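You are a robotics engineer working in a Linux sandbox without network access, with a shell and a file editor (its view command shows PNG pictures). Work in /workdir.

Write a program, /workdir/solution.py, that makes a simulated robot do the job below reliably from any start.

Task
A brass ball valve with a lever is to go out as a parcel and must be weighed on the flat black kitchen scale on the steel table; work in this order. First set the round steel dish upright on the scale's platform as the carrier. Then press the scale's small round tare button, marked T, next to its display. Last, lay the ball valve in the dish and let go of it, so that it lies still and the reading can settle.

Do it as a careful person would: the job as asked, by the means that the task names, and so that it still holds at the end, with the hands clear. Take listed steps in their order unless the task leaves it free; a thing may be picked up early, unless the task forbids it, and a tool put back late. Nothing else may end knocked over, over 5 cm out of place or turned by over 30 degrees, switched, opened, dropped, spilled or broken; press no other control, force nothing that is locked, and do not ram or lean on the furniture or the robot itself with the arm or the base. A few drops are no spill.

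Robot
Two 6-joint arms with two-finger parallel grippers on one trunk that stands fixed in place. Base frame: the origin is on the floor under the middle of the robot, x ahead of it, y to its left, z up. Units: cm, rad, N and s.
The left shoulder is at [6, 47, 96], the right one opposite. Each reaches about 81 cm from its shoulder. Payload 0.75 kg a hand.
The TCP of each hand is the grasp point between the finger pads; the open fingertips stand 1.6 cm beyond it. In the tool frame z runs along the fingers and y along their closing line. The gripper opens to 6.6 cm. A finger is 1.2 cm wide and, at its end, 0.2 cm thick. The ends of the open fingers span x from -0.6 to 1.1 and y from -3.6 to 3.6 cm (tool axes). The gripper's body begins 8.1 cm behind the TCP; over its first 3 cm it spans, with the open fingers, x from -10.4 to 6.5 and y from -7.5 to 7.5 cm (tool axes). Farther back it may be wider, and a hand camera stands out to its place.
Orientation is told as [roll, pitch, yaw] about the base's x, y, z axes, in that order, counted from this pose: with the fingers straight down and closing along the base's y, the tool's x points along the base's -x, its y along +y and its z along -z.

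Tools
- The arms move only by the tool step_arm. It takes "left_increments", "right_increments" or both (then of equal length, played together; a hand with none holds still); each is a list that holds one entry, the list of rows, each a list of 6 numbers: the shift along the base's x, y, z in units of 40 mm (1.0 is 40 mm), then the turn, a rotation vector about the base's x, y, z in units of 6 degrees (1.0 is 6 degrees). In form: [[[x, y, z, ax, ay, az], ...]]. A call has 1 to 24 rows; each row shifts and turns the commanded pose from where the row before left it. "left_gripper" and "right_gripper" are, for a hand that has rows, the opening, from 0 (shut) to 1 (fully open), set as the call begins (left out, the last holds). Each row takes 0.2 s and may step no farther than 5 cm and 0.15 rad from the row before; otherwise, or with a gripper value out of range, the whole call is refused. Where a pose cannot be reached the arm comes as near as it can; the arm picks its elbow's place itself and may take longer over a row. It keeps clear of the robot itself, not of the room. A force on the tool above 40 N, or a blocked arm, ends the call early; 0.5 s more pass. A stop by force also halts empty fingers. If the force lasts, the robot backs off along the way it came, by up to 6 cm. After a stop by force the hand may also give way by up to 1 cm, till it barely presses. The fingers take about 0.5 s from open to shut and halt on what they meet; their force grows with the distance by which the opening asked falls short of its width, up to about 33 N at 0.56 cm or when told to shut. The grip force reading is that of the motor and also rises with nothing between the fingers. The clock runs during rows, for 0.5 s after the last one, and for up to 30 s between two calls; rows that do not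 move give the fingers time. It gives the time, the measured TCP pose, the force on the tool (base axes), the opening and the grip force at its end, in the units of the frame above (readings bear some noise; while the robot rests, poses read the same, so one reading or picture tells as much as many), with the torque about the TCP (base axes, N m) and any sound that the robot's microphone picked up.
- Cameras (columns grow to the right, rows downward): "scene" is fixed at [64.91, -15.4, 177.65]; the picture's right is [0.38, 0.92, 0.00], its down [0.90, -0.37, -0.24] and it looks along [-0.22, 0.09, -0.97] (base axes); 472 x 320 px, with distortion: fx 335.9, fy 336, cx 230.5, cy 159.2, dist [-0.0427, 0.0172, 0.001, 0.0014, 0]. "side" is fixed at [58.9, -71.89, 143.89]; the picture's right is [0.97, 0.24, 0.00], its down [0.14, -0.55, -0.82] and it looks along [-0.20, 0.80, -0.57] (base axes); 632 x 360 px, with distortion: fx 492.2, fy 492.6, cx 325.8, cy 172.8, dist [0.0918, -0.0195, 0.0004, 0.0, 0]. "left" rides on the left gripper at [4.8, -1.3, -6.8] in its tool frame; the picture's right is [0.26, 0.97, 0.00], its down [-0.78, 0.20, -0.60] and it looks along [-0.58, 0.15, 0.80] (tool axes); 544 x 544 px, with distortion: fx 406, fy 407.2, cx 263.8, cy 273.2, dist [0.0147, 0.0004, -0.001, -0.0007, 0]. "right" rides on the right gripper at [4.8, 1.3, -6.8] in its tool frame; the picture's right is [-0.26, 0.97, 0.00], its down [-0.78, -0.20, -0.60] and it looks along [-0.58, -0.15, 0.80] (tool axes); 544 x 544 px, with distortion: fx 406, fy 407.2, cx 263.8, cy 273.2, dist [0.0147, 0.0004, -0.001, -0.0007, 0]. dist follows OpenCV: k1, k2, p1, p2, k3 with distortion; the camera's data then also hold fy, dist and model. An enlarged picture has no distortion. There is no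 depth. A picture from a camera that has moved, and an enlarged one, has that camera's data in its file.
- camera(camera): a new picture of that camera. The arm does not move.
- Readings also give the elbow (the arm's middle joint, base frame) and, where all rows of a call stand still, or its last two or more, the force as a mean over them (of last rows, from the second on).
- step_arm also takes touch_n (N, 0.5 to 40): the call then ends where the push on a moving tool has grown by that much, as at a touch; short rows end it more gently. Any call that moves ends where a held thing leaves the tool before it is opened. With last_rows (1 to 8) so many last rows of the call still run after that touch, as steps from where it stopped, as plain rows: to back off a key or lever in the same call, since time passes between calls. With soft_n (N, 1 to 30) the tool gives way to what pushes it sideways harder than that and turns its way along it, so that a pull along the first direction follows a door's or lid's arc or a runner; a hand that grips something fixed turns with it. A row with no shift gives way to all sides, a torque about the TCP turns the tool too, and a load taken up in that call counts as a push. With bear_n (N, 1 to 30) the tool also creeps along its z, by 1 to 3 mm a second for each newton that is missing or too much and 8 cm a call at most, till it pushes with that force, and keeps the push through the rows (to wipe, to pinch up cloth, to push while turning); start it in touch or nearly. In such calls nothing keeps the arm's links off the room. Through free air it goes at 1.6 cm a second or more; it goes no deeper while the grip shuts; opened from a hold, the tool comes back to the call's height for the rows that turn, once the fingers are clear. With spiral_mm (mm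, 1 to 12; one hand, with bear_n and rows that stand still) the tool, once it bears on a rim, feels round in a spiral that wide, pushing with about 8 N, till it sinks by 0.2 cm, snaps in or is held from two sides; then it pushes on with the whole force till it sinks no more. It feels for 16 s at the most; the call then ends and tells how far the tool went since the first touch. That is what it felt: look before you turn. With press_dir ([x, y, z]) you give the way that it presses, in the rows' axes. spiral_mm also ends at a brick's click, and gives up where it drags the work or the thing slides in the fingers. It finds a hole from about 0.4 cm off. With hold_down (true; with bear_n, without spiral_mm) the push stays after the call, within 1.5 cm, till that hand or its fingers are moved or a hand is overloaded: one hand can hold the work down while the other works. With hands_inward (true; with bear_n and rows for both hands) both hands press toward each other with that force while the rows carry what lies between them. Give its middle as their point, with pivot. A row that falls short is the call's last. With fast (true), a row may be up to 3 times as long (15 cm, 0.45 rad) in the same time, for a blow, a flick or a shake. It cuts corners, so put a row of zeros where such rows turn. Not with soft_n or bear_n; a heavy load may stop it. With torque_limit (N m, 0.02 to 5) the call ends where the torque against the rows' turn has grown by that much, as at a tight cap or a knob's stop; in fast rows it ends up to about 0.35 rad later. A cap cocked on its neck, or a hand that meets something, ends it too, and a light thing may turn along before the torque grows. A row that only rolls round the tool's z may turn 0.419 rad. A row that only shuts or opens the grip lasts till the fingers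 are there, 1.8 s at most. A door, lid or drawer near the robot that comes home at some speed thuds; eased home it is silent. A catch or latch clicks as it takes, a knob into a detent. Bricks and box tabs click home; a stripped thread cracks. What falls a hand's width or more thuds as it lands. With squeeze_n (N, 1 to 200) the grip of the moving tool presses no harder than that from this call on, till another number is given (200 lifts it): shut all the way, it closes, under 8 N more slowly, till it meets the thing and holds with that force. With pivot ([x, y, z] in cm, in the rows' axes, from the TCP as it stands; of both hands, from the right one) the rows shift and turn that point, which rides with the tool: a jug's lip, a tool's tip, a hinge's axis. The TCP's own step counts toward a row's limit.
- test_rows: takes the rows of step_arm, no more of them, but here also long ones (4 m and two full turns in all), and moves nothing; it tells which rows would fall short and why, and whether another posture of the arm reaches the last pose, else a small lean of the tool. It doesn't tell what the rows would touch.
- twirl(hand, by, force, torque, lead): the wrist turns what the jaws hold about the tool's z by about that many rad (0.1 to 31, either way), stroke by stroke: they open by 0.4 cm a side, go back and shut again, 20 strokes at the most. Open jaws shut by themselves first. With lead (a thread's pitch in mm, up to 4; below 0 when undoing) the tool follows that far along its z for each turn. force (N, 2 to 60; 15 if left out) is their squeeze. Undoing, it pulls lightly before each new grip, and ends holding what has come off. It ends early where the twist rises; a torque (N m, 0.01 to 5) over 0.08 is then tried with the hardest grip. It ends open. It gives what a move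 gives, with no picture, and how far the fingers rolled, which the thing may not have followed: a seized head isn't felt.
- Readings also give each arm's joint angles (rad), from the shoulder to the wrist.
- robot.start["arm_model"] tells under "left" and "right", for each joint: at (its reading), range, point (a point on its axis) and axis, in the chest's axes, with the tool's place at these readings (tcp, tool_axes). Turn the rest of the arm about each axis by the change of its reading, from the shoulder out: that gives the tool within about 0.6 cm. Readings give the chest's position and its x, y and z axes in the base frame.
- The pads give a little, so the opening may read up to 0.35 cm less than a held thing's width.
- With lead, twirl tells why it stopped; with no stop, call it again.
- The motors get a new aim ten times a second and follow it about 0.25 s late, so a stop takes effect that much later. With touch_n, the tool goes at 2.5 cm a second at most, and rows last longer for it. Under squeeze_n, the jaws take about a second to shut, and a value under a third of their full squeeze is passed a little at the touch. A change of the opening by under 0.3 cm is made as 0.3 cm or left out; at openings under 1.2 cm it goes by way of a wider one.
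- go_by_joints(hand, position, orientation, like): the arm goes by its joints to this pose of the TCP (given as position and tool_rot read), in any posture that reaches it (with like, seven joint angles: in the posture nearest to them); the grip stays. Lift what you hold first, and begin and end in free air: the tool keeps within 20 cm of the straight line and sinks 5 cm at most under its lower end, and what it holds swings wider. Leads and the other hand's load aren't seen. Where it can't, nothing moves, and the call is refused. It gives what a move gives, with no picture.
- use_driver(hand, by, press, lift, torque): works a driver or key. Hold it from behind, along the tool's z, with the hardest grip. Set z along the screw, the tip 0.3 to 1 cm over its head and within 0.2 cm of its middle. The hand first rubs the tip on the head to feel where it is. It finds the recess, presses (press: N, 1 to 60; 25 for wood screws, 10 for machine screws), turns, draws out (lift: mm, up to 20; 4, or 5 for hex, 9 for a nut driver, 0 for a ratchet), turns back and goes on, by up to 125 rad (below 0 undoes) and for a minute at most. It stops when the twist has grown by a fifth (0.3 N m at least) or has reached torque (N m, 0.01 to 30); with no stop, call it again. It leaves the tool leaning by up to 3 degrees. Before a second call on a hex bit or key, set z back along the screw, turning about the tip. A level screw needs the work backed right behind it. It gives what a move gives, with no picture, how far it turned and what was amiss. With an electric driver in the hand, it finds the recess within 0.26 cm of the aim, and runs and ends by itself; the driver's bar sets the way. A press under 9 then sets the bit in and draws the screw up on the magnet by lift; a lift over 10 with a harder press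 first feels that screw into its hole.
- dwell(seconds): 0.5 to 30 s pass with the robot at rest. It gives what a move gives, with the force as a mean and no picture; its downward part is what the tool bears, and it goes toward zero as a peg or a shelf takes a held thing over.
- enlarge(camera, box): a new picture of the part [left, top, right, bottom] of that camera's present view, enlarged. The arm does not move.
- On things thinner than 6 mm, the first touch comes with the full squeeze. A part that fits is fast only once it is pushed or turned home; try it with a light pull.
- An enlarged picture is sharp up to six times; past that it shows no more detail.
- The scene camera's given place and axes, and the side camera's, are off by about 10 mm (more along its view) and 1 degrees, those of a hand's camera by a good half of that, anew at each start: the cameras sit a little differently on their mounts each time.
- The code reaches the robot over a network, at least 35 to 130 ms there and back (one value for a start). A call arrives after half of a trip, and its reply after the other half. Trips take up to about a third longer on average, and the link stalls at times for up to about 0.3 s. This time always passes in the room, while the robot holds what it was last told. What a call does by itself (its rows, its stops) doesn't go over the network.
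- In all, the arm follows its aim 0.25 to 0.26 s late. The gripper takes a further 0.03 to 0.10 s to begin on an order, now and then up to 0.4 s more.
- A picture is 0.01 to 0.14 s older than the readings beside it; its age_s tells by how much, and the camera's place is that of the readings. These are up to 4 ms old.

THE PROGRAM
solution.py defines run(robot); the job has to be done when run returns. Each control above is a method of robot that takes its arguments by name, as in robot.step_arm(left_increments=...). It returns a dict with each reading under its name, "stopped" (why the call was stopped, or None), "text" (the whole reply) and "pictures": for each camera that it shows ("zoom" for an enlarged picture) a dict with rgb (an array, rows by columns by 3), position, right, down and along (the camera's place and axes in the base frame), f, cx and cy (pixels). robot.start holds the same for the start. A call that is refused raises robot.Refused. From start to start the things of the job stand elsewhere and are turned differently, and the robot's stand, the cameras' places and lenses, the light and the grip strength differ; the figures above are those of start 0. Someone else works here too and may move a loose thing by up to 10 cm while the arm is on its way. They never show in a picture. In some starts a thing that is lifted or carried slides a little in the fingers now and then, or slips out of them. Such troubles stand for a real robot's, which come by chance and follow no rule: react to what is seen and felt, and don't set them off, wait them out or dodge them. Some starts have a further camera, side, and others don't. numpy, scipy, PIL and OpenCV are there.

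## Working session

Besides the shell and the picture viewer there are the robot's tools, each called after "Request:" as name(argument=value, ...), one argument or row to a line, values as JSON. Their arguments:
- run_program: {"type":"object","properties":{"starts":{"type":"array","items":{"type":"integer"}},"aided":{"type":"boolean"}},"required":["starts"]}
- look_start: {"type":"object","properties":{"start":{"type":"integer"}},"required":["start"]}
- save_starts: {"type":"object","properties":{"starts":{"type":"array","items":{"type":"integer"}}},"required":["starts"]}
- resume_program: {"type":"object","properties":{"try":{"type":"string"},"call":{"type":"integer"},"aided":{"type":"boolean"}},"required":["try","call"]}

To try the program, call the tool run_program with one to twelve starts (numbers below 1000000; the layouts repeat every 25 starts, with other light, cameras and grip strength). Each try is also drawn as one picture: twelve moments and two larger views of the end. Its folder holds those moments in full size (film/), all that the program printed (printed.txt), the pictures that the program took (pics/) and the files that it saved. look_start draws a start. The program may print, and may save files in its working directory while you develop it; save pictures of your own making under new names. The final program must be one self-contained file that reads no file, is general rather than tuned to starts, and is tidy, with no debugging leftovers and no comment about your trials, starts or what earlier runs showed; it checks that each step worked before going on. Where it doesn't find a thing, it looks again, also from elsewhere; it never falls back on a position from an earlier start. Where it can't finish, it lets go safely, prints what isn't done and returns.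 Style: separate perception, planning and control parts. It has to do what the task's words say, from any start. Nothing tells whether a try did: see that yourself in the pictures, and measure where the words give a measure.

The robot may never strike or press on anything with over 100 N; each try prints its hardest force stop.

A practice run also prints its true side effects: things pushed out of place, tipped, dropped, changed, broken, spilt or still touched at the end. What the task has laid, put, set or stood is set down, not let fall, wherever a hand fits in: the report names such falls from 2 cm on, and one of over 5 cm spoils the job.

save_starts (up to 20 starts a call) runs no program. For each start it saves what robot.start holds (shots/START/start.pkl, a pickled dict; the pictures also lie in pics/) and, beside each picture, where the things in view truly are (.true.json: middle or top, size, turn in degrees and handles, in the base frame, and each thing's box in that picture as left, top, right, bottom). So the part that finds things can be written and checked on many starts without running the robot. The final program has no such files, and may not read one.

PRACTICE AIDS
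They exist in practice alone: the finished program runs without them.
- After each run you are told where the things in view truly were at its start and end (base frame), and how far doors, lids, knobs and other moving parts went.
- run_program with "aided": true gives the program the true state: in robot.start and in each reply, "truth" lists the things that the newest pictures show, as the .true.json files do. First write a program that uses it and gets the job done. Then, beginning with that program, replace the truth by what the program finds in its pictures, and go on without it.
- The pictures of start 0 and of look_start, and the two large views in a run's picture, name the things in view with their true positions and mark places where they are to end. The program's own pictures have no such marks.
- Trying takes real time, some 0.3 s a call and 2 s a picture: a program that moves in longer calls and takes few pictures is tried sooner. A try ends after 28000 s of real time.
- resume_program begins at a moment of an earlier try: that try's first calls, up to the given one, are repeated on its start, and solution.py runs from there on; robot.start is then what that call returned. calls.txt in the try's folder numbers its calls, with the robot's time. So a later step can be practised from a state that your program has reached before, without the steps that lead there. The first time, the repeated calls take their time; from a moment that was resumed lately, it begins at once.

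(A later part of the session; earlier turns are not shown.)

```bash
cd /workdir; cat src/a_common.py src/d_control.py
```

```text
"""Weigh the ball valve: dish on the scale, tare, valve in the dish.

The parts are perception (models fitted to pictures), planning (grips, places and routes within
reach and clear of things), control (moves that allow for the soft joints) and the job itself.
Lengths are in cm, angles in rad, and poses are 4 x 4 matrices in the base frame.
"""
import copy
import functools
import itertools
from dataclasses import dataclass, replace

import cv2
import numpy as np
from scipy.spatial.transform import Rotation

DEG = np.pi / 180
HANDS = ("left", "right")

# Sizes of the things. The scale's x runs from its display to its far end, and its pose lies on
# its top. The dish's pose lies under its floor. The valve's pose lies on its bore, x toward the
# lever's grip and z along the stem.
TABLE_HEIGHT = 85.0
SCALE_HALF = (11.0, 8.5)
SCALE_HEIGHT = 1.8
PAN = (1.8, 0.0, 0.0)
DISPLAY = (-8.6, 0.0, 0.0)
DISPLAY_HALF = (1.2, 3.0)
BUTTON = (-8.6, -5.5, 0.3)
BUTTON_RADIUS = 0.85
DISH_RIM, DISH_HEIGHT = 7.4, 4.1
DISH_FLOOR, DISH_FLOOR_HEIGHT = 6.3, 1.25
VALVE_HALF, VALVE_RADIUS, VALVE_FLAT, VALVE_BORE_HEIGHT = 4.25, 1.7, 1.32, 1.75
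BOTTLE_HALF, BOTTLE_HEIGHT = (3.9, 2.5), 22.5
FULL_OPENING = 6.6


class Setback(Exception):
    """A step did not work; the job looks again and tries anew."""


# ======================================================================================= Geometry

def shift(x, y, z):
    """Translations; the arguments broadcast."""
    offset = np.stack(np.broadcast_arrays(x, y, z), -1)
    pose = np.tile(np.eye(4), offset.shape[:-1] + (1, 1))
    pose[..., :3, 3] = offset
    return pose


def turn(axis, angle):
    """Rotations about the axis "x", "y" or "z"."""
    i, j = {"x": (1, 2), "y": (2, 0), "z": (0, 1)}[axis]
    pose = np.tile(np.eye(4), np.shape(angle) + (1, 1))
    pose[..., i, i] = pose[..., j, j] = np.cos(angle)
    pose[..., j, i] = np.sin(angle)
    pose[..., i, j] = -np.sin(angle)
    return pose


def twisted(pose, rotvec, pivot=None):
    """The pose turned by a rotation vector about a pivot (its own origin if none is given)."""
    rotvec = np.asarray(rotvec, float)
    matrix = Rotation.from_rotvec(rotvec.reshape(-1, 3)).as_matrix()
    matrix = matrix.reshape(rotvec.shape[:-1] + (3, 3))
    axes = matrix @ pose[..., :3, :3]
    result = np.broadcast_to(pose, axes.shape[:-2] + (4, 4)).copy()
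    result[..., :3, :3] = axes
    if pivot is not None:
        result[..., :3, 3] = pivot + matrix @ (origin(pose) - pivot)
    return result


def inverse(pose):
    result = np.array(pose)
    result[..., :3, :3] = np.swapaxes(pose[..., :3, :3], -1, -2)
    result[..., :3, 3] = -np.einsum("...ji,...j->...i", pose[..., :3, :3], origin(pose))
    return result


def apply(pose, points):
    """Points given in a pose's frame, expressed in the frame that the pose is given in."""
    points = np.asarray(points, float)
    offset = origin(pose) if points.ndim == 1 else origin(pose)[..., None, :]
    return points @ np.swapaxes(pose[..., :3, :3], -1, -2) + offset


def origin(pose):
    return pose[..., :3, 3]


def heading(pose):
    return np.arctan2(pose[..., 1, 0], pose[..., 0, 0])


def rotation_between(first, second):
    """The rotation vectors that take the first axes to the second."""
    matrix = second[..., :3, :3] @ np.swapaxes(first[..., :3, :3], -1, -2)
    vectors = Rotation.from_matrix(matrix.reshape(-1, 3, 3)).as_rotvec()
    return vectors.reshape(matrix.shape[:-1])


def blend(first, second, share):
    """Poses on the straight way from the first to the second."""
    share = np.asarray(share, float)[..., None]
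    result = twisted(first, share * rotation_between(first, second))
    result[..., :3, 3] += share * (origin(second) - origin(first))
    return result


def distance(first, second):
    """The level distance between two poses."""
    return np.linalg.norm((origin(first) - origin(second))[..., :2], axis=-1)


def level_frame(pose):
    return shift(*origin(pose)) @ turn("z", heading(pose))


def is_upright(pose):
    return pose[2, 2] > 0.8


def grid(*values):
    """Every combination of the values, one flat array for each."""
    return [axis.ravel() for axis in np.meshgrid(*values, indexing="ij")]


def leaning(direction, lean, roll=0.0):
    """Tool axes with the fingers down, leaning toward a direction and rolled about themselves."""
    return turn("z", direction) @ turn("y", -np.asarray(lean)) @ turn("z", roll) @ turn("y", np.pi)


def finger_corners(opening, depths):
    """Corners of both fingers' sections at these depths behind their tips (tool frame)."""
    side, depth, front, outer = grid((-1, 1), depths, (0, 1), (0, 1))
    x = np.where(front, 0.968 + 0.207 * depth, -0.023 - 0.346 * depth)
    y = opening / 2 + np.where(outer, 0.203 + 0.417 * depth, 0.093 * depth)
    return np.stack([x, side * y, 1.567 - depth], -1).reshape(2, len(depths), 2, 2, 3)


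# ======================================================================================== Control

class Arm(Linkage):
    """Moves one hand. Each joint is aimed past its goal by the slack that its friction takes up."""
    SLACK = np.array([0.002, 0.019, 0.007, 0.002, 0.004, 0.002])

    def __init__(self, robot, hand):
        side = 1 if hand == "left" else -1
        super().__init__(np.add(robot.start["chest position"], (6.0, 47.0 * side, 0.0)))
        self.robot, self.hand = robot, hand
        self.home = shift(29.0, 33.0 * side, 110.0) @ leaning(0.0, 0.0)
        self.state = robot.start
        self.opening = FULL_OPENING
        self.rebase()

    def rebase(self):
        """Take the commanded pose to lie where the tool is, as it does after a stop."""
        self.aim = self.measured()
        self.way = np.zeros(6)
        self.offset, self.tilt = np.zeros(3), np.eye(4)

    def measured(self):
        pose = shift(*self.state[f"{self.hand}_position"])
        pose[:3, :3] = Rotation.from_euler("xyz", self.state[f"{self.hand}_tool_rot"]).as_matrix()
        return pose @ turn("y", np.pi)

    def pose(self):
        return twisted(self.measured(), self.skew)

    def width(self):
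        return self.state[f"{self.hand}_gripper_width"]

    def send(self, aims, **options):
        """Command the tool through these poses, a row for each."""
        rows = []
        for aim in aims:
            step, twist = origin(aim) - origin(self.aim), rotation_between(self.aim, aim)
            count = 1 + int(max(np.linalg.norm(step) / 4.5, np.linalg.norm(twist) / 0.14))
            rows += [(np.r_[step / 4.0, twist / (6 * DEG)] / count).tolist()] * count
            self.aim = aim
        for first in range(0, len(rows), 24):
            self.state = self.robot.step_arm(**{f"{self.hand}_increments": [rows[first:first + 24]]}, **options)
            if self.state["stopped"]:
                self.rebase()
                raise Setback(f"the {self.hand} arm was stopped: {self.state['stopped']}")

    def aims_for(self, tools, since):
        """The commands that make the tool pass these poses, coming from the pose since."""
        last, aims = self.joints(self.as_read(since)), []
        for joints in self.joints(self.as_read(tools)):
            moving = abs(joints - last) > 0.0015
            self.way = np.where(moving, np.sign(joints - last), self.way)
            last = np.where(moving, joints, last)
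            aims.append(shift(*self.offset) @ self.reading(joints + self.SLACK * self.way) @ self.tilt)
        return aims

    def glide(self, knots, pace):
        """Command a smooth way through the poses, at about pace cm a row."""
        ends = np.stack([self.pose(), *knots])
        shifts = np.linalg.norm(np.diff(origin(ends), axis=0), axis=1)
        turns = np.linalg.norm(rotation_between(ends[:-1], ends[1:]), axis=1)
        legs = np.maximum(shifts / pace, turns / min(0.1, 0.06 * pace)) + 1e-6
        marks = np.r_[0, np.cumsum(legs)]
        even = np.linspace(0, 1, int(1.25 * marks[-1]) + 2)[1:]
        along = marks[-1] * (even - 0.4 * np.sin(2 * np.pi * even) / (2 * np.pi))
        leg = np.searchsorted(marks, along).clip(1, len(legs)) - 1
        tools = blend(ends[leg], ends[leg + 1], (along - marks[leg]) / legs[leg])
        aims = self.aims_for(tools, ends[0])
        self.send(aims + aims[-1:])

    def move(self, knots, pace, tolerance=np.inf):
        """Go through the poses and learn from the miss; try twice more to get within tolerance."""
        goal = knots[-1]
        for attempt in range(3):
            self.glide([goal] if attempt else knots, pace)
            miss = origin(goal) - origin(self.pose())
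            if np.linalg.norm(miss) > (1.6 if attempt == 2 else 3.5):
                self.rebase()
                raise Setback(f"the {self.hand} hand did not get to its goal")
            self.offset += 0.8 * miss
            self.tilt = self.tilt @ blend(np.eye(4), inverse(shift(*miss) @ self.pose()) @ goal, 0.8)
            if np.linalg.norm(miss) < tolerance:
                return

    def feel_down(self, depth, press):
        """Sink by up to depth cm, till a click or till the tool stays press cm behind its aim."""
        start = last = self.pose()
        for sunk in np.arange(0.4, depth + press + 0.4, 0.4):
            goal = shift(0, 0, -sunk) @ start
            self.send(self.aims_for(blend(last, goal, (0.5, 1.0)), last))
            last = goal
            if self.heard("click") or self.pose()[2, 3] - goal[2, 3] > press:
                return True
        return False

    def heard(self, sound):
        return sound in str(self.state.get("heard"))

    def ease(self):
        """Stop pressing, without moving."""
        self.way = np.zeros(6)
        self.send([shift(*self.offset) @ self.measured() @ self.tilt])

    def set_opening(self, opening):
        if opening != self.opening or (opening and abs(self.width() - opening) > 0.5):
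            self.opening = opening
            self.send([self.aim] * 4, **{f"{self.hand}_gripper": opening / FULL_OPENING})
```

```bash
cd /workdir; cat src/e_job.py
```

```text
# ======================================================================================== The job

class Eyes:
    """Takes pictures and keeps what has been learnt of the cameras' true places."""

    def __init__(self, robot):
        self.robot = robot
        self.fixed = {name: np.eye(4) for name in ("scene", "side") if name in robot.start["pictures"]}
        self.latest = {}
        self.mounts = {}

    def corrected(self, camera, picture):
        view = View(picture)
        view.pose = self.fixed[camera] @ view.pose
        view.pivot = origin(view.pose)
        return view

    def from_room(self, camera):
        self.latest[camera] = self.corrected(camera, self.robot.camera(camera=camera)["pictures"][camera])
        return self.latest[camera]

    def close_up(self, camera, point, radius):
        """An enlarged view of a fixed camera round a point, or None if it doesn't show it."""
        whole = self.latest[camera]
        if not whole.shows(point):
            return None
        size = np.array(whole.size)
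        half = size * min(radius * whole.pixels_per_cm(point) / size[1], 0.5)
        centre = whole.pixels(point).clip(half, size - half)
        box = [int(value) for value in (*(centre - half), *(centre + half))]
        return self.corrected(camera, self.robot.enlarge(camera=camera, box=box)["pictures"]["zoom"])

    def register(self, camera, scale):
        """Correct a fixed camera's place, so that it sees the scale where a hand has seen it."""
        view = self.from_room(camera)
        fit = find_scale(view, scale, spreads(camera=0.7 * DEG, level=1.4, height=1.2))
        if fit:
            pose = shift(*(origin(scale) - origin(fit.pose))) @ twisted(view.pose, fit.camera_turn)
            self.fixed[camera] = pose @ inverse(view.pose) @ self.fixed[camera]
            view.pose, view.pivot = pose, origin(pose)

    def from_hand(self, arm):
        """A hand's view; the first one also finds how the camera sits, by the fingers in it."""
        view = View(self.robot.camera(camera=arm.hand)["pictures"][arm.hand])
        if arm.hand not in self.mounts:
            fit = finger_outline(arm.width()).fit(view, arm.measured(), spreads(0.4 * DEG, 0.6, 0.6), 6000, 0.3)
            if fit.score < 0.7:
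                raise Setback(f"the {arm.hand} camera doesn't show its fingers clearly")
            self.mounts[arm.hand] = inverse(fit.pose) @ twisted(view.pose, fit.camera_turn)
        view.pose, view.pivot = arm.pose() @ self.mounts[arm.hand], origin(arm.pose())
        for finger in finger_corners(arm.width(), (0.0, 5.5)):
            view.cover(apply(arm.pose(), finger.reshape(-1, 3)))
        return view


class Job:
    def __init__(self, robot):
        self.robot = robot
        self.arms = {hand: Arm(robot, hand) for hand in HANDS}
        self.eyes = Eyes(robot)
        self.world = World()
        self.calibrated = False
        self.tared = False
        self.load = None  # the arm, its grip and where the thing was taken, while one is held

    # ---- Moving about

    def travel(self, arm, goal, load=None, tolerance=np.inf):
        world = self.world.without(load.name) if load else self.world
        opening = arm.width() if load else arm.opening
        arm.move(plan_route(arm, world, arm.pose(), goal, opening, load), 1.6 if load else 3.0, tolerance)

    def go_home(self):
        for arm in self.arms.values():
            if np.linalg.norm(origin(arm.pose()) - origin(arm.home)) > 3:
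                self.travel(arm, arm.home)
            arm.set_opening(FULL_OPENING)

    def look(self, arm, target, reach, like=None):
        self.travel(arm, plan_viewpoint(arm, self.world, self.eyes.mounts[arm.hand], target, reach, like))
        arm.set_opening(FULL_OPENING)
        return self.eyes.from_hand(arm)

    # ---- Finding things

    def sight(self, name, view, loose, anywhere=False):
        """Look for a thing in a view, near its last place first; loose is the camera's spread."""
        world, last = self.world, getattr(self.world, name)
        spread = spreads(camera=loose, height=0.1 if self.calibrated and not loose else 0.5)
        if name == "scale":
            if world.dish is not None:
                view = hidden_by_dish(view, world.dish)
            fit = None if last is None else find_scale(view, last, spread + spreads(level=1.2, yaw=1 * DEG))
            if not fit and anywhere:
                fit = find_scale(view, shift(55, 0, world.table + SCALE_HEIGHT),
                                 spreads(loose, 19.0, 0.8, 90 * DEG))
            return fit
        guess = shift(52, 0, 0) if last is None else last.copy()
        for _ in range(2):
            guess[2, 3] = world.resting_height(name, guess)
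            if name == "valve":
                fit = find_valve(view, guess[2, 3], spread)
            else:
                fit = None if last is None else find_dish(view, guess, spread + spreads(level=1.2))
                if not fit and anywhere:
                    fit = find_dish(view, guess, spread + spreads(level=21.0))
            if not fit or abs(world.resting_height(name, fit.pose) - guess[2, 3]) < 0.5:
                break
            guess = last = fit.pose.copy()
        return fit

    def survey(self):
        """With the hands at home, find all three things, by the fixed cameras if they can."""
        self.go_home()
        missing = ["scale", "dish", "valve"]
        for camera in self.eyes.fixed:
            view = self.eyes.from_room(camera)
            for name in list(missing):
                fit = self.sight(name, view, 0.0, anywhere=True)
                if fit:
                    missing.remove(name)
                    setattr(self.world, name, fit.pose)
            if not missing:
                return
        for name in missing:
            self.search(name)

    def search(self, name):
        """Sweep the table with the hands' cameras for a thing."""
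        last = getattr(self.world, name)
        places = [] if last is None else [origin(last)]
        places += [(x, y, self.world.table) for x in (46, 64) for y in (-12, 14, -30, 32)]
        for place in places:
            arm = self.arms["left" if place[1] > 0 else "right"]
            if arm.hand not in self.eyes.mounts:
                self.eyes.from_hand(arm)
            view = self.look(arm, np.array(place, float), 36.0)
            fit = self.sight(name, view, (1.5 if self.calibrated else 3.5) * DEG, anywhere=True)
            self.go_home()
            if fit:
                return setattr(self.world, name, fit.pose)
        raise Setback(f"the {name} is nowhere to be seen")

    def calibrate(self):
        """Learn from the scale how each hand's camera and the fixed ones truly stand."""
        world, poses = self.world, {}
        self.note_bottle([self.eyes.from_hand(arm) for arm in self.arms.values()])
        for hand, arm in self.arms.items():
            for reach in (34.0, 44.0):
                view = hidden_by_dish(self.look(arm, origin(world.scale), reach), world.dish)
                fit = find_scale(view, world.scale, spreads(4 * DEG, 1.6, 0.9, 0.6 * DEG))
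                if fit:
                    break
            else:
                raise Setback(f"the {hand} camera doesn't find the scale")
            arm.skew = rotation_between(arm.measured(), twisted(arm.pose(), fit.camera_turn))
            poses[hand] = fit.pose
            self.go_home()
        world.scale = poses[min(poses, key=lambda hand: distance(poses[hand], self.arms[hand].home))]
        world.table = world.scale[2, 3] - SCALE_HEIGHT
        for camera in self.eyes.fixed:
            self.eyes.register(camera, world.scale)
        world.dish = world.valve = None
        self.calibrated = True
        self.survey()
        self.note_bottle([*self.eyes.latest.values(), *map(self.eyes.from_hand, self.arms.values())])
        world.prove_top()

    def note_bottle(self, views):
        pose = find_bottle(views, self.world.table)
        if pose is not None:
            self.world.bottle = pose

    def inspect(self, arm, name):
        """Measure a thing, and a bottle that stands near it, with the hand that is to handle it."""
        world = self.world
        if world.bottle is not None and distance(world.bottle, getattr(world, name)) < 20:
            self.note_bottle([self.look(arm, apply(world.bottle, (0, 0, 4.0)), 32.0)])
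        for reach in {"dish": (27.0, 38.0), "valve": (21.0, 34.0)}[name]:
            view = self.look(arm, origin(getattr(world, name)), reach)
            fit = self.sight(name, view, 1.5 * DEG, anywhere=True)
            if fit:
                return setattr(world, name, fit.pose)
        raise Setback(f"the {name} is no longer where it was seen")

    def follow(self, arm, name):
        """Check from close by that a thing is still in its place, and refine that."""
        last = getattr(self.world, name)
        fit = {"dish": follow_dish, "valve": follow_valve}[name](self.eyes.from_hand(arm), last)
        if name == "dish":
            return fit
        if not fit or fit.score < 0.72 or distance(fit.pose, last) > 1.5:
            raise Setback(f"the {name} has been moved")
        setattr(self.world, name, fit.pose)
        return fit

    def display_is_zero(self):
        """Read the display, by a fixed camera if one can, else by a hand's; None if none can."""
        middle = apply(self.world.scale, DISPLAY)
        for camera in self.eyes.latest:
            view = self.eyes.close_up(camera, middle, 9.0)
            fit = view and self.sight("scale", view, 0.0)
            answer = fit and read_display(view, fit.pose)
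            if answer is not None:
                return answer
        view = self.look(self.arms[plan_press(self.arms, self.world)[0]], middle, 20.0)
        fit = self.sight("scale", view, 1.5 * DEG)
        self.go_home()
        if fit:
            view.pose = twisted(view.pose, fit.camera_turn, view.pivot)
        return fit and read_display(view, fit.pose)

    # ---- The steps

    def plan_handling(self, name, aside, favourite=None):
        return plan_handling(self.arms, self.world, name, aside, favourite)

    def handle(self, name, aside=False):
        """Bring the dish or the valve a step nearer to its goal, or put it aside."""
        arm = self.arms[self.plan_handling(name, aside).hand]
        self.inspect(arm, name)
        plan = self.plan_handling(name, aside, arm.hand)
        if plan.hand != arm.hand:
            self.go_home()
            arm = self.arms[plan.hand]
        if isinstance(plan, Spin):
            self.spin(arm, plan.path)
        else:
            self.take(arm, plan.grip)
            self.put(arm, plan.grip, plan.place, plan.final)

    def approach(self, arm, name, tool, opening):
        """Bring the hand to a pose given in a thing's level frame, watching the thing on the way."""
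        arm.set_opening(opening)
        self.travel(arm, backed_off(self.world.frame(name) @ tool))
        for share in (0.45, 0.0):
            self.follow(arm, name)
            goal = self.world.frame(name) @ tool
            arm.move([blend(goal, backed_off(goal), share)], 0.8)
        self.follow(arm, name)
        goal = self.world.frame(name) @ tool
        if np.linalg.norm(origin(goal) - origin(arm.pose())) > 0.45:
            arm.move([goal], 0.6, tolerance=0.45)

    def spin(self, arm, path):
        self.approach(arm, "valve", path[0], 0.0)
        tools = self.world.frame("valve") @ path
        arm.move(tools[1:], 0.45)
        arm.move([shift(0, 0, 1.0) @ tools[-1] @ shift(0, 0, -2.0), backed_off(tools[-1])], 1.0)

    def take(self, arm, grip):
        self.approach(arm, grip.name, grip.take, grip.opening)
        frame = self.world.frame(grip.name)
        self.load = arm, grip, frame @ grip.lift
        arm.set_opening(0.0)
        self.check_hold(arm, grip)
        arm.move([shift(0, 0, carrying_lift(grip.name, False)) @ frame @ grip.lift], 0.7, tolerance=0.7)

    def check_hold(self, arm, grip):
        if not grip.width[0] < arm.width() < grip.width[1]:
            raise Setback(f"the fingers don't hold the {grip.name}")

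    def put(self, arm, grip, place, final):
        name, tool = grip.name, place @ grip.hold
        self.check_hold(arm, grip)
        self.travel(arm, shift(0, 0, carrying_lift(name, final)) @ tool, grip, tolerance=0.7)
        self.check_hold(arm, grip)
        self.set_down(arm, grip, tool)
        setattr(self.world, name, place @ inverse(self.world.frame(name)) @ getattr(self.world, name))

    def set_down(self, arm, grip, tool):
        arm.move([shift(0, 0, 1.1) @ tool], 0.7, tolerance=0.45)
        arm.feel_down(2.6, 0.6)
        arm.ease()
        arm.set_opening(grip.opening)
        self.load = None
        arm.move([backed_off(arm.pose())], 1.0)

    def tare(self):
        hand, tool = plan_press(self.arms, self.world)
        arm = self.arms[hand]
        view = self.look(arm, apply(self.world.scale, np.add(DISPLAY, BUTTON) / 2), 20.0, tool)
        fit = self.sight("scale", view, 1.5 * DEG)
        if not fit:
            raise Setback("the scale is no longer where it was seen")
        self.world.scale = fit.pose
        tool = plan_press({hand: arm}, self.world)[1]
        arm.set_opening(0.0)
        self.travel(arm, shift(0, 0, 3.5) @ tool)
        arm.move([shift(0, 0, 1.0) @ tool], 0.7, tolerance=0.3)
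        arm.feel_down(2.0, 0.8)
        clicked = arm.heard("click")
        arm.move([shift(0, 0, 4.0) @ tool], 1.0)
        self.go_home()
        zero = self.display_is_zero()
        self.tared = clicked if zero is None else zero

    def step(self):
        """Look how things stand and do the next thing; tells whether all is done."""
        self.survey()
        if not self.calibrated:
            self.calibrate()
        world = self.world
        placed = world.dish_is_placed(2.2 if self.tared else 1.4)
        self.tared &= placed
        if not self.tared and (world.valve_is_in_dish() or world.over_scale(world.valve)):
            self.handle("valve", aside=True)
        elif not placed:
            self.handle("dish")
        elif not self.tared:
            self.tare()
        elif not world.valve_is_in_dish():
            self.handle("valve")
        else:
            self.robot.dwell(seconds=2.0)
            self.tared = not self.display_is_zero()
            return self.tared
        return False

    def run(self):
        for _ in range(24):
            try:
                if self.step():
                    print("Done: the dish is on the scale, the scale is tared and the valve lies in the dish.")
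                    return
            except Setback as setback:
                print("Setback:", setback)
                self.recover()

    def recover(self):
        for arm in self.arms.values():
            if self.load and self.load[0] is arm:
                _, grip, tool = self.load
                if arm.width() > grip.width[0]:
                    if distance(arm.pose(), tool) > 1.5:
                        self.travel(arm, shift(0, 0, carrying_lift(grip.name, False)) @ tool, grip)
                    self.set_down(arm, grip, tool)
                self.load = None
            if arm.pose()[2, 3] < self.world.table + 9:
                arm.move([backed_off(arm.pose())], 1.0)


def hidden_by_dish(view, dish):
    """A copy of the view in which what the dish hides is left out."""
    view = copy.copy(view)
    view.clear = view.clear.copy()
    view.cover(apply(dish, thing_balls("dish")[0] * (1.08, 1.08, 1.05)))
    return view


def run(robot):
    Job(robot).run()
```

```bash
cd /workdir; cat src/c_planning.py
```

```text
# ======================================================================================= Planning
# Every pose of a hand gets a strain: well under 1 when it is easy, and rising steeply toward the
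# end of the arm's reach, the joints' limits and anything that the hand could touch.

STRAIN_LIMIT = 14.0


@dataclass
class World:
    """Where things are believed to be."""
    table: float = TABLE_HEIGHT
    scale: np.ndarray = None
    dish: np.ndarray = None
    valve: np.ndarray = None
    bottle: np.ndarray = None
    proven_top: tuple = None  # the least and greatest x and y that are known to be table

    def without(self, name):
        return replace(self, **{name: None})

    def over_scale(self, pose):
        return self.scale is not None and bool(
            (abs(apply(inverse(self.scale), origin(pose))[:2]) < SCALE_HALF).all())

    def frame(self, name):
        return level_frame(getattr(self, name))

    def prove_top(self):
        """Take the box round the three things, as they stand now, to be table."""
        corners = np.concatenate([apply(self.scale, slab(((-11.0, 8.5), (11.0, 8.5)), 0, 0)),
                                  circle(origin(self.dish), DISH_RIM, 4),
                                  circle(origin(self.valve), VALVE_HALF, 4)])[:, :2]
        self.proven_top = corners.min(0), corners.max(0)

    def dish_is_placed(self, tolerance):
        return bool(distance(self.dish, self.scale @ shift(*PAN)) < tolerance)

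    def valve_is_in_dish(self):
        return self.valve is not None and distance(self.valve, self.dish) < 4.0

    def resting_height(self, name, pose):
        """The height that the pose of the dish or the valve has when it rests at this place."""
        height = self.table + SCALE_HEIGHT * self.over_scale(pose)
        if name == "dish":
            return height
        if self.dish is not None and distance(pose, self.dish) < DISH_FLOOR:
            height = self.dish[2, 3] + DISH_FLOOR_HEIGHT
        return height + VALVE_BORE_HEIGHT

    def gap_to_supports(self, points):
        gap = points[..., 2] - self.table
        if self.scale is not None:
            local = apply(inverse(self.scale), points)
            beside = np.linalg.norm(np.maximum(abs(local[..., :2]) - SCALE_HALF, 0), axis=-1)
            gap = np.minimum(gap, np.where(beside > 0, np.hypot(beside, local[..., 2].clip(0)),
                                           local[..., 2]))
        return gap

    def gap_to_things(self, points):
        gap = np.full(points.shape[:-1], np.inf)
        if self.dish is not None:
            local = apply(inverse(self.dish), points)
            section = np.stack([np.linalg.norm(local[..., :2], axis=-1), local[..., 2]], -1)
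            gap = np.minimum(gap, gap_to_bar(section, (6.1, 0.3), (7.2, DISH_HEIGHT), 0.2))
        if self.valve is not None:
            gap = np.minimum(gap, gap_to_valve(apply(inverse(self.valve), points)))
        if self.bottle is not None:
            local = apply(inverse(self.bottle), points)
            local[..., 2] -= local[..., 2].clip(0, BOTTLE_HEIGHT - 1)
            half = BOTTLE_HALF[0] - BOTTLE_HALF[1]
            gap = np.minimum(gap, gap_to_bar(local, (-half, 0, 0), (half, 0, 0), BOTTLE_HALF[1]))
        return gap


def gap_to_bar(points, first, second, radius):
    points, axis = points - first, np.subtract(second, first)
    share = (points @ axis / (axis @ axis)).clip(0, 1)
    return np.linalg.norm(points - share[..., None] * axis, axis=-1) - radius


def gap_to_lever(points):
    return gap_to_bar(points, (0, 0, 2.8), (3.7, 0, 3.1), 0.8)


def gap_to_valve(points):
    return np.minimum(gap_to_bar(points, (-3.1, 0, 0), (3.1, 0, 0), 1.6), gap_to_lever(points))


def hand_balls(opening):
    """The hand as balls in the tool frame: centres, radii, and how near the table each may come."""
    fingers = finger_corners(opening, (0.0, 1.5, 3.0, 5.0))
    allowance = np.broadcast_to(np.array([1.5, 0.9, 0.3, 0.0])[:, None, None], fingers.shape[:-1])
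    body = [(0, side * (opening / 2 + 0.7), -6.0, 1.8) for side in (-1, 1)]
    body += [(x, y, -9.2, 1.2) for x in (-1.5, 1.5) for y in (-6.4, -3.6, 3.6, 6.4)]
    body += [(5.2, y, -7.5, 1.2) for y in (-1.4, 1.4)]
    body += [(0, 0, -10.5, 3.3), (-7.8, 0, -11.0, 3.2), (0, 0, -15.5, 3.5), (0, 0, -21.0, 4.5)]
    body = np.array(body)
    return (np.concatenate([fingers.reshape(-1, 3), body[:, :3]]),
            np.r_[np.zeros(allowance.size), body[:, 3]], np.r_[allowance.ravel(), 0 * body[:, 3]])


def thing_balls(name):
    """The dish or the valve as centres and radii of balls in its own frame."""
    if name == "dish":
        rims = [circle((0, 0, DISH_HEIGHT - 0.3), DISH_RIM - 0.3, 16), circle((0, 0, 0.3), 5.9, 16)]
        return np.concatenate(rims), 0.3
    return np.array([(-3.0, 0, 0), (0, 0, 0), (3.0, 0, 0), (3.0, 0, 2.0)]), VALVE_RADIUS


class Linkage:
    """An arm's geometry. The joints: waist, shoulder, elbow, forearm roll, wrist bend and roll."""
    UPPER_ARM, FOREARM, HAND = 30.585, 30.005, 19.97

    def __init__(self, shoulder):
        self.shoulder = np.asarray(shoulder, float)
        self.skew = np.zeros(3)  # the turn from the tool's axes as they read to the true ones

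    def as_read(self, tool):
        return twisted(tool, -self.skew)

    def stretch(self, reading):
        return np.linalg.norm(apply(reading, (0, 0, -self.HAND)) - self.shoulder, axis=-1)

    def bearing(self, pose):
        offset = origin(pose) - self.shoulder
        return np.arctan2(offset[..., 1], offset[..., 0])

    def joints(self, reading):
        a, b = self.UPPER_ARM, self.FOREARM
        x, y, z = np.moveaxis(apply(reading, (0, 0, -self.HAND)) - self.shoulder, -1, 0)
        span = self.stretch(reading).clip(5.0, a + b - 0.01)
        waist = np.arctan2(y, x)
        shoulder = np.arctan2(z, np.hypot(x, y)) + np.arccos((a * a + span ** 2 - b * b) / (2 * a * span))
        elbow = np.arccos((span ** 2 - a * a - b * b) / (2 * a * b))
        wrist = turn("y", shoulder - elbow) @ turn("z", -waist) @ reading @ turn("y", -np.pi / 2)
        return np.stack([waist, shoulder, elbow, np.arctan2(wrist[..., 1, 0], -wrist[..., 2, 0]),
                         np.arccos(wrist[..., 0, 0].clip(-1, 1)),
                         np.arctan2(wrist[..., 0, 1], wrist[..., 0, 2])], -1)

    def reading(self, joints):
        waist, shoulder, elbow, forearm, bend, roll = np.moveaxis(joints, -1, 0)
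        return (shift(*self.shoulder) @ turn("z", waist) @ turn("y", -shoulder)
                @ shift(self.UPPER_ARM, 0, 0) @ turn("y", elbow) @ shift(self.FOREARM, 0, 0)
                @ turn("x", forearm) @ turn("y", bend) @ turn("x", roll) @ shift(self.HAND, 0, 0)
                @ turn("y", np.pi / 2))

    def strain(self, tool):
        reading = self.as_read(tool)
        stretch = self.stretch(reading)
        _, _, _, forearm, bend, roll = np.moveaxis(self.joints(reading), -1, 0)
        return (barrier(stretch - 58.6, 0.65) + barrier(30 - stretch, 2.0)
                + barrier(0.36 - bend, 0.06) + barrier(bend - 1.98, 0.06)
                + barrier(abs(forearm) - 1.6, 0.15) + barrier(abs(roll) - 2.5, 0.14))


def barrier(excess, width):
    return np.exp(np.minimum(excess / width, 12.0))


def strain(arm, world, tools, opening, margin=0.0, load=None):
    """The strain of tool poses; margin is extra room to keep, and load a Grip on a carried thing."""
    flat = tools.reshape(-1, 4, 4)
    total = arm.strain(flat)
    centres, radii, allowance = hand_balls(opening)
    reachable = np.flatnonzero(total < 20 * STRAIN_LIMIT)
    for part in (reachable[first:first + 4000] for first in range(0, len(reachable), 4000)):
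        points = apply(flat[part], centres).reshape(-1, 3)
        gap = np.minimum(world.gap_to_supports(points).reshape(-1, len(radii)) + allowance,
                         world.gap_to_things(points).reshape(-1, len(radii))) - radii
        total[part] += barrier(1.2 + margin - gap.min(1), 0.5)
        if load is not None:
            balls, radius = thing_balls(load.name)
            points = apply(flat[part] @ inverse(load.hold), balls).reshape(-1, 3)
            gap = np.minimum(world.gap_to_supports(points), world.gap_to_things(points)) - radius
            total[part] += barrier(1.2 - gap.reshape(-1, len(balls)).min(1), 0.4)
    return total.reshape(tools.shape[:-2])


@dataclass
class Grip:
    """A way to hold a thing; the tool's poses are given in the thing's level frame."""
    name: str
    take: np.ndarray  # as the fingers shut
    lift: np.ndarray  # as the thing leaves its support
    hold: np.ndarray  # when the thing, sagging a little or lined up by the pads, hangs level
    opening: float  # on the way in and out
    width: tuple  # the least and most that the shut fingers may read
    doubt: float  # how much less it is liked than the best of grips


def dish_grips():
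    """Grips on the dish's wall."""
    grips = []
    for angle, roll in zip(*grid(np.arange(0, 360, 15) * DEG, (-np.pi / 2, np.pi / 2))):
        take, hold = (turn("z", angle) @ shift(-7.0, 0, 3.35) @ leaning(0, lean * DEG, roll)
                      @ shift(-0.35, 0, 0) for lean in (15, 19))
        grips.append(Grip("dish", take, hold, hold, 4.2, (0.08, 0.9), 0.0))
    return grips


def valve_grips(valve, plain=False):
    """Grips across the valve's body or a nut that keep off its lever.

    Unless plain, some are narrow, and some askew: their pads line the valve up as they shut.
    """
    places = [(-2.95, 1.5), *([(0.0, 0.0), (2.95, 2.5)] if is_upright(valve) else [])]
    styles = [(FULL_OPENING, 0)]
    if not plain:
        styles += [(5.0, 0), *((FULL_OPENING, askew) for askew in (-30, -20, -10, 10, 20, 30))]
    into_valve, grips = inverse(valve) @ level_frame(valve), []
    for (place, doubt), (opening, askew) in itertools.product(places, styles):
        if abs(askew) > 20 and not place:
            continue
        width = 2 * (VALVE_FLAT if place else VALVE_RADIUS)
        fingers = finger_corners(width + 0.2, np.arange(6.0)).reshape(-1, 3)
        for way, lean in zip(*grid((0, np.pi), np.arange(0, 58, 7) * DEG)):
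            take, hold = (shift(place, 0, 0) @ leaning(way + angle, lean) @ shift(-0.25, 0, -0.6)
                          for angle in (askew * DEG, 0.0))
            if gap_to_lever(apply(into_valve @ np.stack([take, hold]), fingers)).min() > 0.3:
                extra = lean ** 2 + 0.5 * (FULL_OPENING - opening) + (askew / 13) ** 2
                grips.append(Grip("valve", take, take, hold, opening, (2.1, 3.8), doubt + extra))
    return grips


def grips_for(name, pose, plain=False):
    return dish_grips() if name == "dish" else valve_grips(pose, plain)


def backed_off(tool):
    """The pose from which the open fingers go in, and to which they come out."""
    return shift(0, 0, 1.8) @ tool @ shift(0, 0, -5.0)


def carrying_lift(name, final):
    """How far above its resting place a thing is carried; the valve has to clear the dish's rim."""
    return DISH_HEIGHT - DISH_FLOOR_HEIGHT + 1.6 if final and name == "valve" else 2.2


def handling_strain(arm, world, grip, places, lift, taking):
    """The strain of taking a thing at these places, or of setting it down there."""
    tools = places @ (grip.take if taking else grip.hold)
    poses = np.stack([tools, shift(0, 0, lift) @ tools, backed_off(tools)])
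    return strain(arm, world, poses, grip.opening).max(0)


def final_places(world, name):
    """Where the thing may end, and how much less each place is liked than the very middle."""
    yaws = np.arange(0, 360, 10) * DEG
    if name == "dish":
        return shift(*apply(world.scale, PAN)) @ turn("z", yaws), 0 * yaws
    yaw, along, across = grid(yaws, (-0.9, 0.0, 0.9), (-1.2, 0.0, 1.2))
    middle = shift(*origin(world.dish)[:2], world.resting_height(name, world.dish))
    return middle @ turn("z", yaw) @ shift(along, across, 0), 1.5 * along ** 2 + 0.5 * across ** 2


def spare_places(arms, world, name):
    """Free places on the table where one hand can leave a thing for the other, with their doubt."""
    inset, height = (6.0, 0.0) if name == "dish" else (4.0, VALVE_BORE_HEIGHT)
    x, y = grid(*(np.arange(low + inset, high - inset, 2.0) for low, high in zip(*world.proven_top)))
    places = shift(x, y, world.table + height)[:, None] @ turn("z", np.arange(0, 360, 15) * DEG)
    places = places.reshape(-1, 4, 4)
    balls, radius = thing_balls(name)
    points, others = apply(places, balls), replace(world.without(name), table=-np.inf)
    room = (np.minimum(others.gap_to_supports(points), others.gap_to_things(points)) - radius).min(1)
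    farness = np.max([distance(places, shift(*arm.shoulder)) for arm in arms.values()], 0)
    chosen = [index for index in np.argsort(farness) if room[index] > 1.2][:1000]
    return places[chosen], barrier(2.0 - room[chosen], 0.8)


@dataclass
class Transfer:
    hand: str
    grip: Grip
    place: np.ndarray
    final: bool
    cost: float


class TransferPlanner:
    """Chooses hand, grip and place that bring a thing to its goal, or where another hand can.

    With aside, the thing is only put out of the way.
    """
    RELAY_COST = 5.0

    def __init__(self, arms, world, name, aside=False):
        self.arms, self.world, self.name, self.aside = arms, world.without(name), name, aside
        self.pose = getattr(world, name)
        self.finals, self.final_doubt = final_places(world, name)
        self.spares, self.spare_doubt = spare_places(arms, world, name)

    def costs(self, hand, grip, places, final=False, taking=False):
        lift = carrying_lift(self.name, final)
        cost = handling_strain(self.arms[hand], self.world, grip, places, lift, taking)
        return np.where(cost < STRAIN_LIMIT, cost, np.inf)

    def swing(self, places):
        angle = (heading(places) - heading(self.pose) + np.pi) % (2 * np.pi) - np.pi
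        return 0.2 * abs(angle) + 0.02 * distance(self.pose, places)

    def finish(self, hand, grip):
        cost = self.costs(hand, grip, self.finals, final=True)
        cost += self.final_doubt + self.swing(self.finals)
        return Transfer(hand, grip, self.finals[cost.argmin()], True, cost.min())

    def onward(self):
        """For each spare place, the least cost of going on from there to the goal."""
        onward = np.full(len(self.spares), 2 * STRAIN_LIMIT if self.aside else np.inf)
        for hand, grip in itertools.product(self.arms, grips_for(self.name, self.pose, plain=True)):
            rest = grip.doubt + self.finish(hand, grip).cost
            better = onward > rest
            onward[better] = np.minimum(
                onward[better], rest + self.costs(hand, grip, self.spares[better], taking=True))
        return onward

    def set_down(self, hand, grip):
        """The best place for the thing once it is held in this way."""
        best = self.finish(hand, grip)
        if self.aside:
            best.cost = np.inf
        if best.cost > self.RELAY_COST:
            rest = self.RELAY_COST + self.onward + self.spare_doubt + self.swing(self.spares)
            useful = np.flatnonzero(rest < best.cost)
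            cost = rest[useful] + self.costs(hand, grip, self.spares[useful])
            if cost.min(initial=np.inf) < best.cost:
                best = Transfer(hand, grip, self.spares[useful[cost.argmin()]], False, cost.min())
        return best

    def plan(self, favourite=None):
        """The best transfer from where the thing is, or None; its cost is that of the taking."""
        takes = [(grip.doubt + float(self.costs(hand, grip, level_frame(self.pose), taking=True)),
                  hand, grip) for hand in self.arms for grip in grips_for(self.name, self.pose)]
        best, least = None, np.inf
        for cost, hand, grip in sorted(takes, key=lambda take: take[0]):
            if cost - 1.5 >= least:
                break
            transfer = self.set_down(hand, grip)
            total = cost + transfer.cost - 1.5 * (hand == favourite)
            if total < least:
                best, least = replace(transfer, cost=cost), total
        return best


FINGERTIP = shift(-0.47, 0, -1.567)  # the tool's pose, seen from the tip of the shut fingers


@dataclass
class Spin:
    """A push of the shut fingers on a nut, which swings the valve round on its foot."""
    hand: str
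    path: np.ndarray  # tool poses in the valve's level frame; the first is clear of the nut
    cost: float  # of the push and of taking the valve afterward


def plan_spin(arms, world):
    """The push that best turns the valve to where a hand can take it, or None."""
    frame, others = level_frame(world.valve), world.without("valve")
    angles = np.arange(-180, 180, 10) * DEG
    takes = np.min([grip.doubt + handling_strain(arm, others, grip, frame @ turn("z", angles), 2, True)
                    for arm in arms.values() for grip in valve_grips(world.valve)], 0)
    takes = (np.roll(takes, 1) + 2 * takes + np.roll(takes, -1)) / 4
    apart = abs((angles[:, None] - angles + np.pi) % (2 * np.pi) - np.pi)
    outlook = (takes + (apart > 0) * (6 + 6 * apart)).min(1)

    nut, arc, way, lean = grid((-3.2, -2.6, 2.6, 3.2), angles[(abs(angles) > 0.3) & (abs(angles) < 1.6)],
                               np.array([-25, 0, 25]) * DEG, np.arange(24, 60, 5) * DEG)
    shares = np.r_[0, np.linspace(0, 1, 6)]
    turned = frame @ turn("z", np.outer(arc, shares))
    side = -np.sign(arc * nut)[:, None]
    tips = origin(turned @ shift(nut[:, None], side * (VALVE_FLAT + np.r_[2.0, [0.3] * 6]), -0.2))
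    fingers = finger_corners(0.0, np.arange(6.0)).reshape(-1, 3)
    spins = []
    for hand, arm in arms.items():
        direction = arm.bearing(frame) + way
        tools = shift(*np.moveaxis(tips, -1, 0)) @ leaning(direction, lean)[:, None] @ FINGERTIP
        entry = np.stack([tools[:, 0], backed_off(tools[:, 0])], 1)
        cost = np.maximum(strain(arm, world, entry, 0.0).max(1), strain(arm, others, tools, 0.0).max(1))
        ahead = side * np.sin(heading(turned) - direction[:, None])
        lever = gap_to_lever(apply(inverse(turned @ inverse(frame) @ world.valve) @ tools, fingers))
        cost[(cost > STRAIN_LIMIT) | (ahead.min(1) < 0.1) | (lever.min((1, 2)) < 0.4)] = np.inf
        cost += np.interp(arc, angles, outlook) + 0.5 * abs(arc) + 3.2 - abs(nut) + way ** 2
        spins.append(Spin(hand, inverse(frame) @ tools[cost.argmin()], cost.min()))
    return min((spin for spin in spins if np.isfinite(spin.cost)), key=lambda s: s.cost, default=None)


def plan_handling(arms, world, name, aside=False, favourite=None):
    """The Transfer to make next, or a Spin where the valve lies too awkwardly for one."""
    transfer = TransferPlanner(arms, world, name, aside).plan(favourite)
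    if name == "valve" and (not transfer or transfer.cost > 6.0):
        spin = plan_spin(arms, world)
        if spin and (not transfer or spin.cost + 1.0 < transfer.cost):
            return spin
    if not transfer:
        raise Setback(f"no hand can take the {name} where it is")
    return transfer


def plan_press(arms, world):
    """The hand and the tool's pose with the shut fingers' tip on the tare button."""
    options = []
    for hand, arm in arms.items():
        button = world.scale @ shift(*BUTTON)
        way, lean = grid(np.arange(-60, 61, 15) * DEG, np.arange(0, 41, 5) * DEG)
        tools = shift(*origin(button)) @ leaning(arm.bearing(button) + way, lean) @ FINGERTIP
        cost = np.maximum(strain(arm, world, tools, 0.0), strain(arm, world, shift(0, 0, 4) @ tools, 0.0))
        cost += 0.3 * way ** 2 + 4 * lean ** 2
        options.append((cost.min(), hand, tools[cost.argmin()]))
    cost, hand, tool = min(options, key=lambda option: option[0])
    if cost > STRAIN_LIMIT:
        raise Setback("no hand reaches the tare button")
    return hand, tool


def plan_viewpoint(arm, world, mount, target, reach, like=None):
    """A tool pose from which the camera sees a point from about reach cm, above the fingertips."""
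    way, lean, factor = grid(np.arange(-90, 91, 15) * DEG, np.arange(-20, 46, 5) * DEG, (1, 1.2, 1.5, 1.9))
    place = shift(*target)
    in_tool = apply(mount, np.outer(reach * factor, (-0.03, -0.19, 0.98)))
    tools = place @ leaning(arm.bearing(place) + way, lean) @ shift(*-in_tool.T)
    cost = strain(arm, world, tools, FULL_OPENING, margin=2.5) + 2 * (factor - 1) + 1.5 * lean ** 2
    sight = np.linspace(origin(tools @ mount), target, 14, axis=1)
    cost += barrier(2.0 - World(bottle=world.bottle).gap_to_things(sight[:, :-4]).min(1), 1.0)
    cost += 0.4 * (abs(way) if like is None else np.linalg.norm(rotation_between(like, tools), axis=-1))
    if cost.min() > STRAIN_LIMIT:
        raise Setback("no place to look from")
    return tools[cost.argmin()]


def plan_route(arm, world, start, goal, opening, load=None):
    """Tool poses to pass on the way to a goal. A carried thing stays level and low."""
    random = np.random.default_rng(0)
    steps = np.linspace(0, 1, 13)[1:]
    margin = 0.0 if load else 1.0
    ends = strain(arm, world, np.stack([start, goal]), opening, margin, load)
    for stops, count in ((1, 300), (2, 1500)):
        boldness = np.linspace(0, 1, count)[:, None, None]
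        vias = blend(start, goal, np.sort(random.uniform(0.1, 0.9, (count, stops))))
        vias[..., :3, 3] += boldness * random.normal((0, 0, 2), (10, 10, 4), (count, stops, 3))
        tilt = 0.0 if load else 0.3
        vias = twisted(vias, boldness * random.normal(0, (tilt, tilt, 0.9 * stops), (count, stops, 3)))
        knots = np.concatenate([np.tile(start, (count, 1, 1, 1)), vias, np.tile(goal, (count, 1, 1, 1))], 1)
        paths = blend(knots[:, :-1, None], knots[:, 1:, None], steps).reshape(count, -1, 4, 4)
        strains = strain(arm, world, paths, opening, margin, load)
        legs = (np.linalg.norm(np.diff(origin(knots), axis=1), axis=-1)
                + 10 * np.linalg.norm(rotation_between(knots[:, :-1], knots[:, 1:]), axis=-1))
        effort = strains + (0.5 * (paths[..., 2, 3] - min(start[2, 3], goal[2, 3])) if load else 0.0)
        cost = ((1 + effort.reshape(count, stops + 1, -1).mean(-1)) * legs).sum(1)
        cost[strains.max(1) > max(STRAIN_LIMIT / 2, 1.3 * ends.max())] = np.inf
        if np.isfinite(cost.min()):
            return list(knots[cost.argmin(), 1:])
    raise Setback("no free way for the hand")
```

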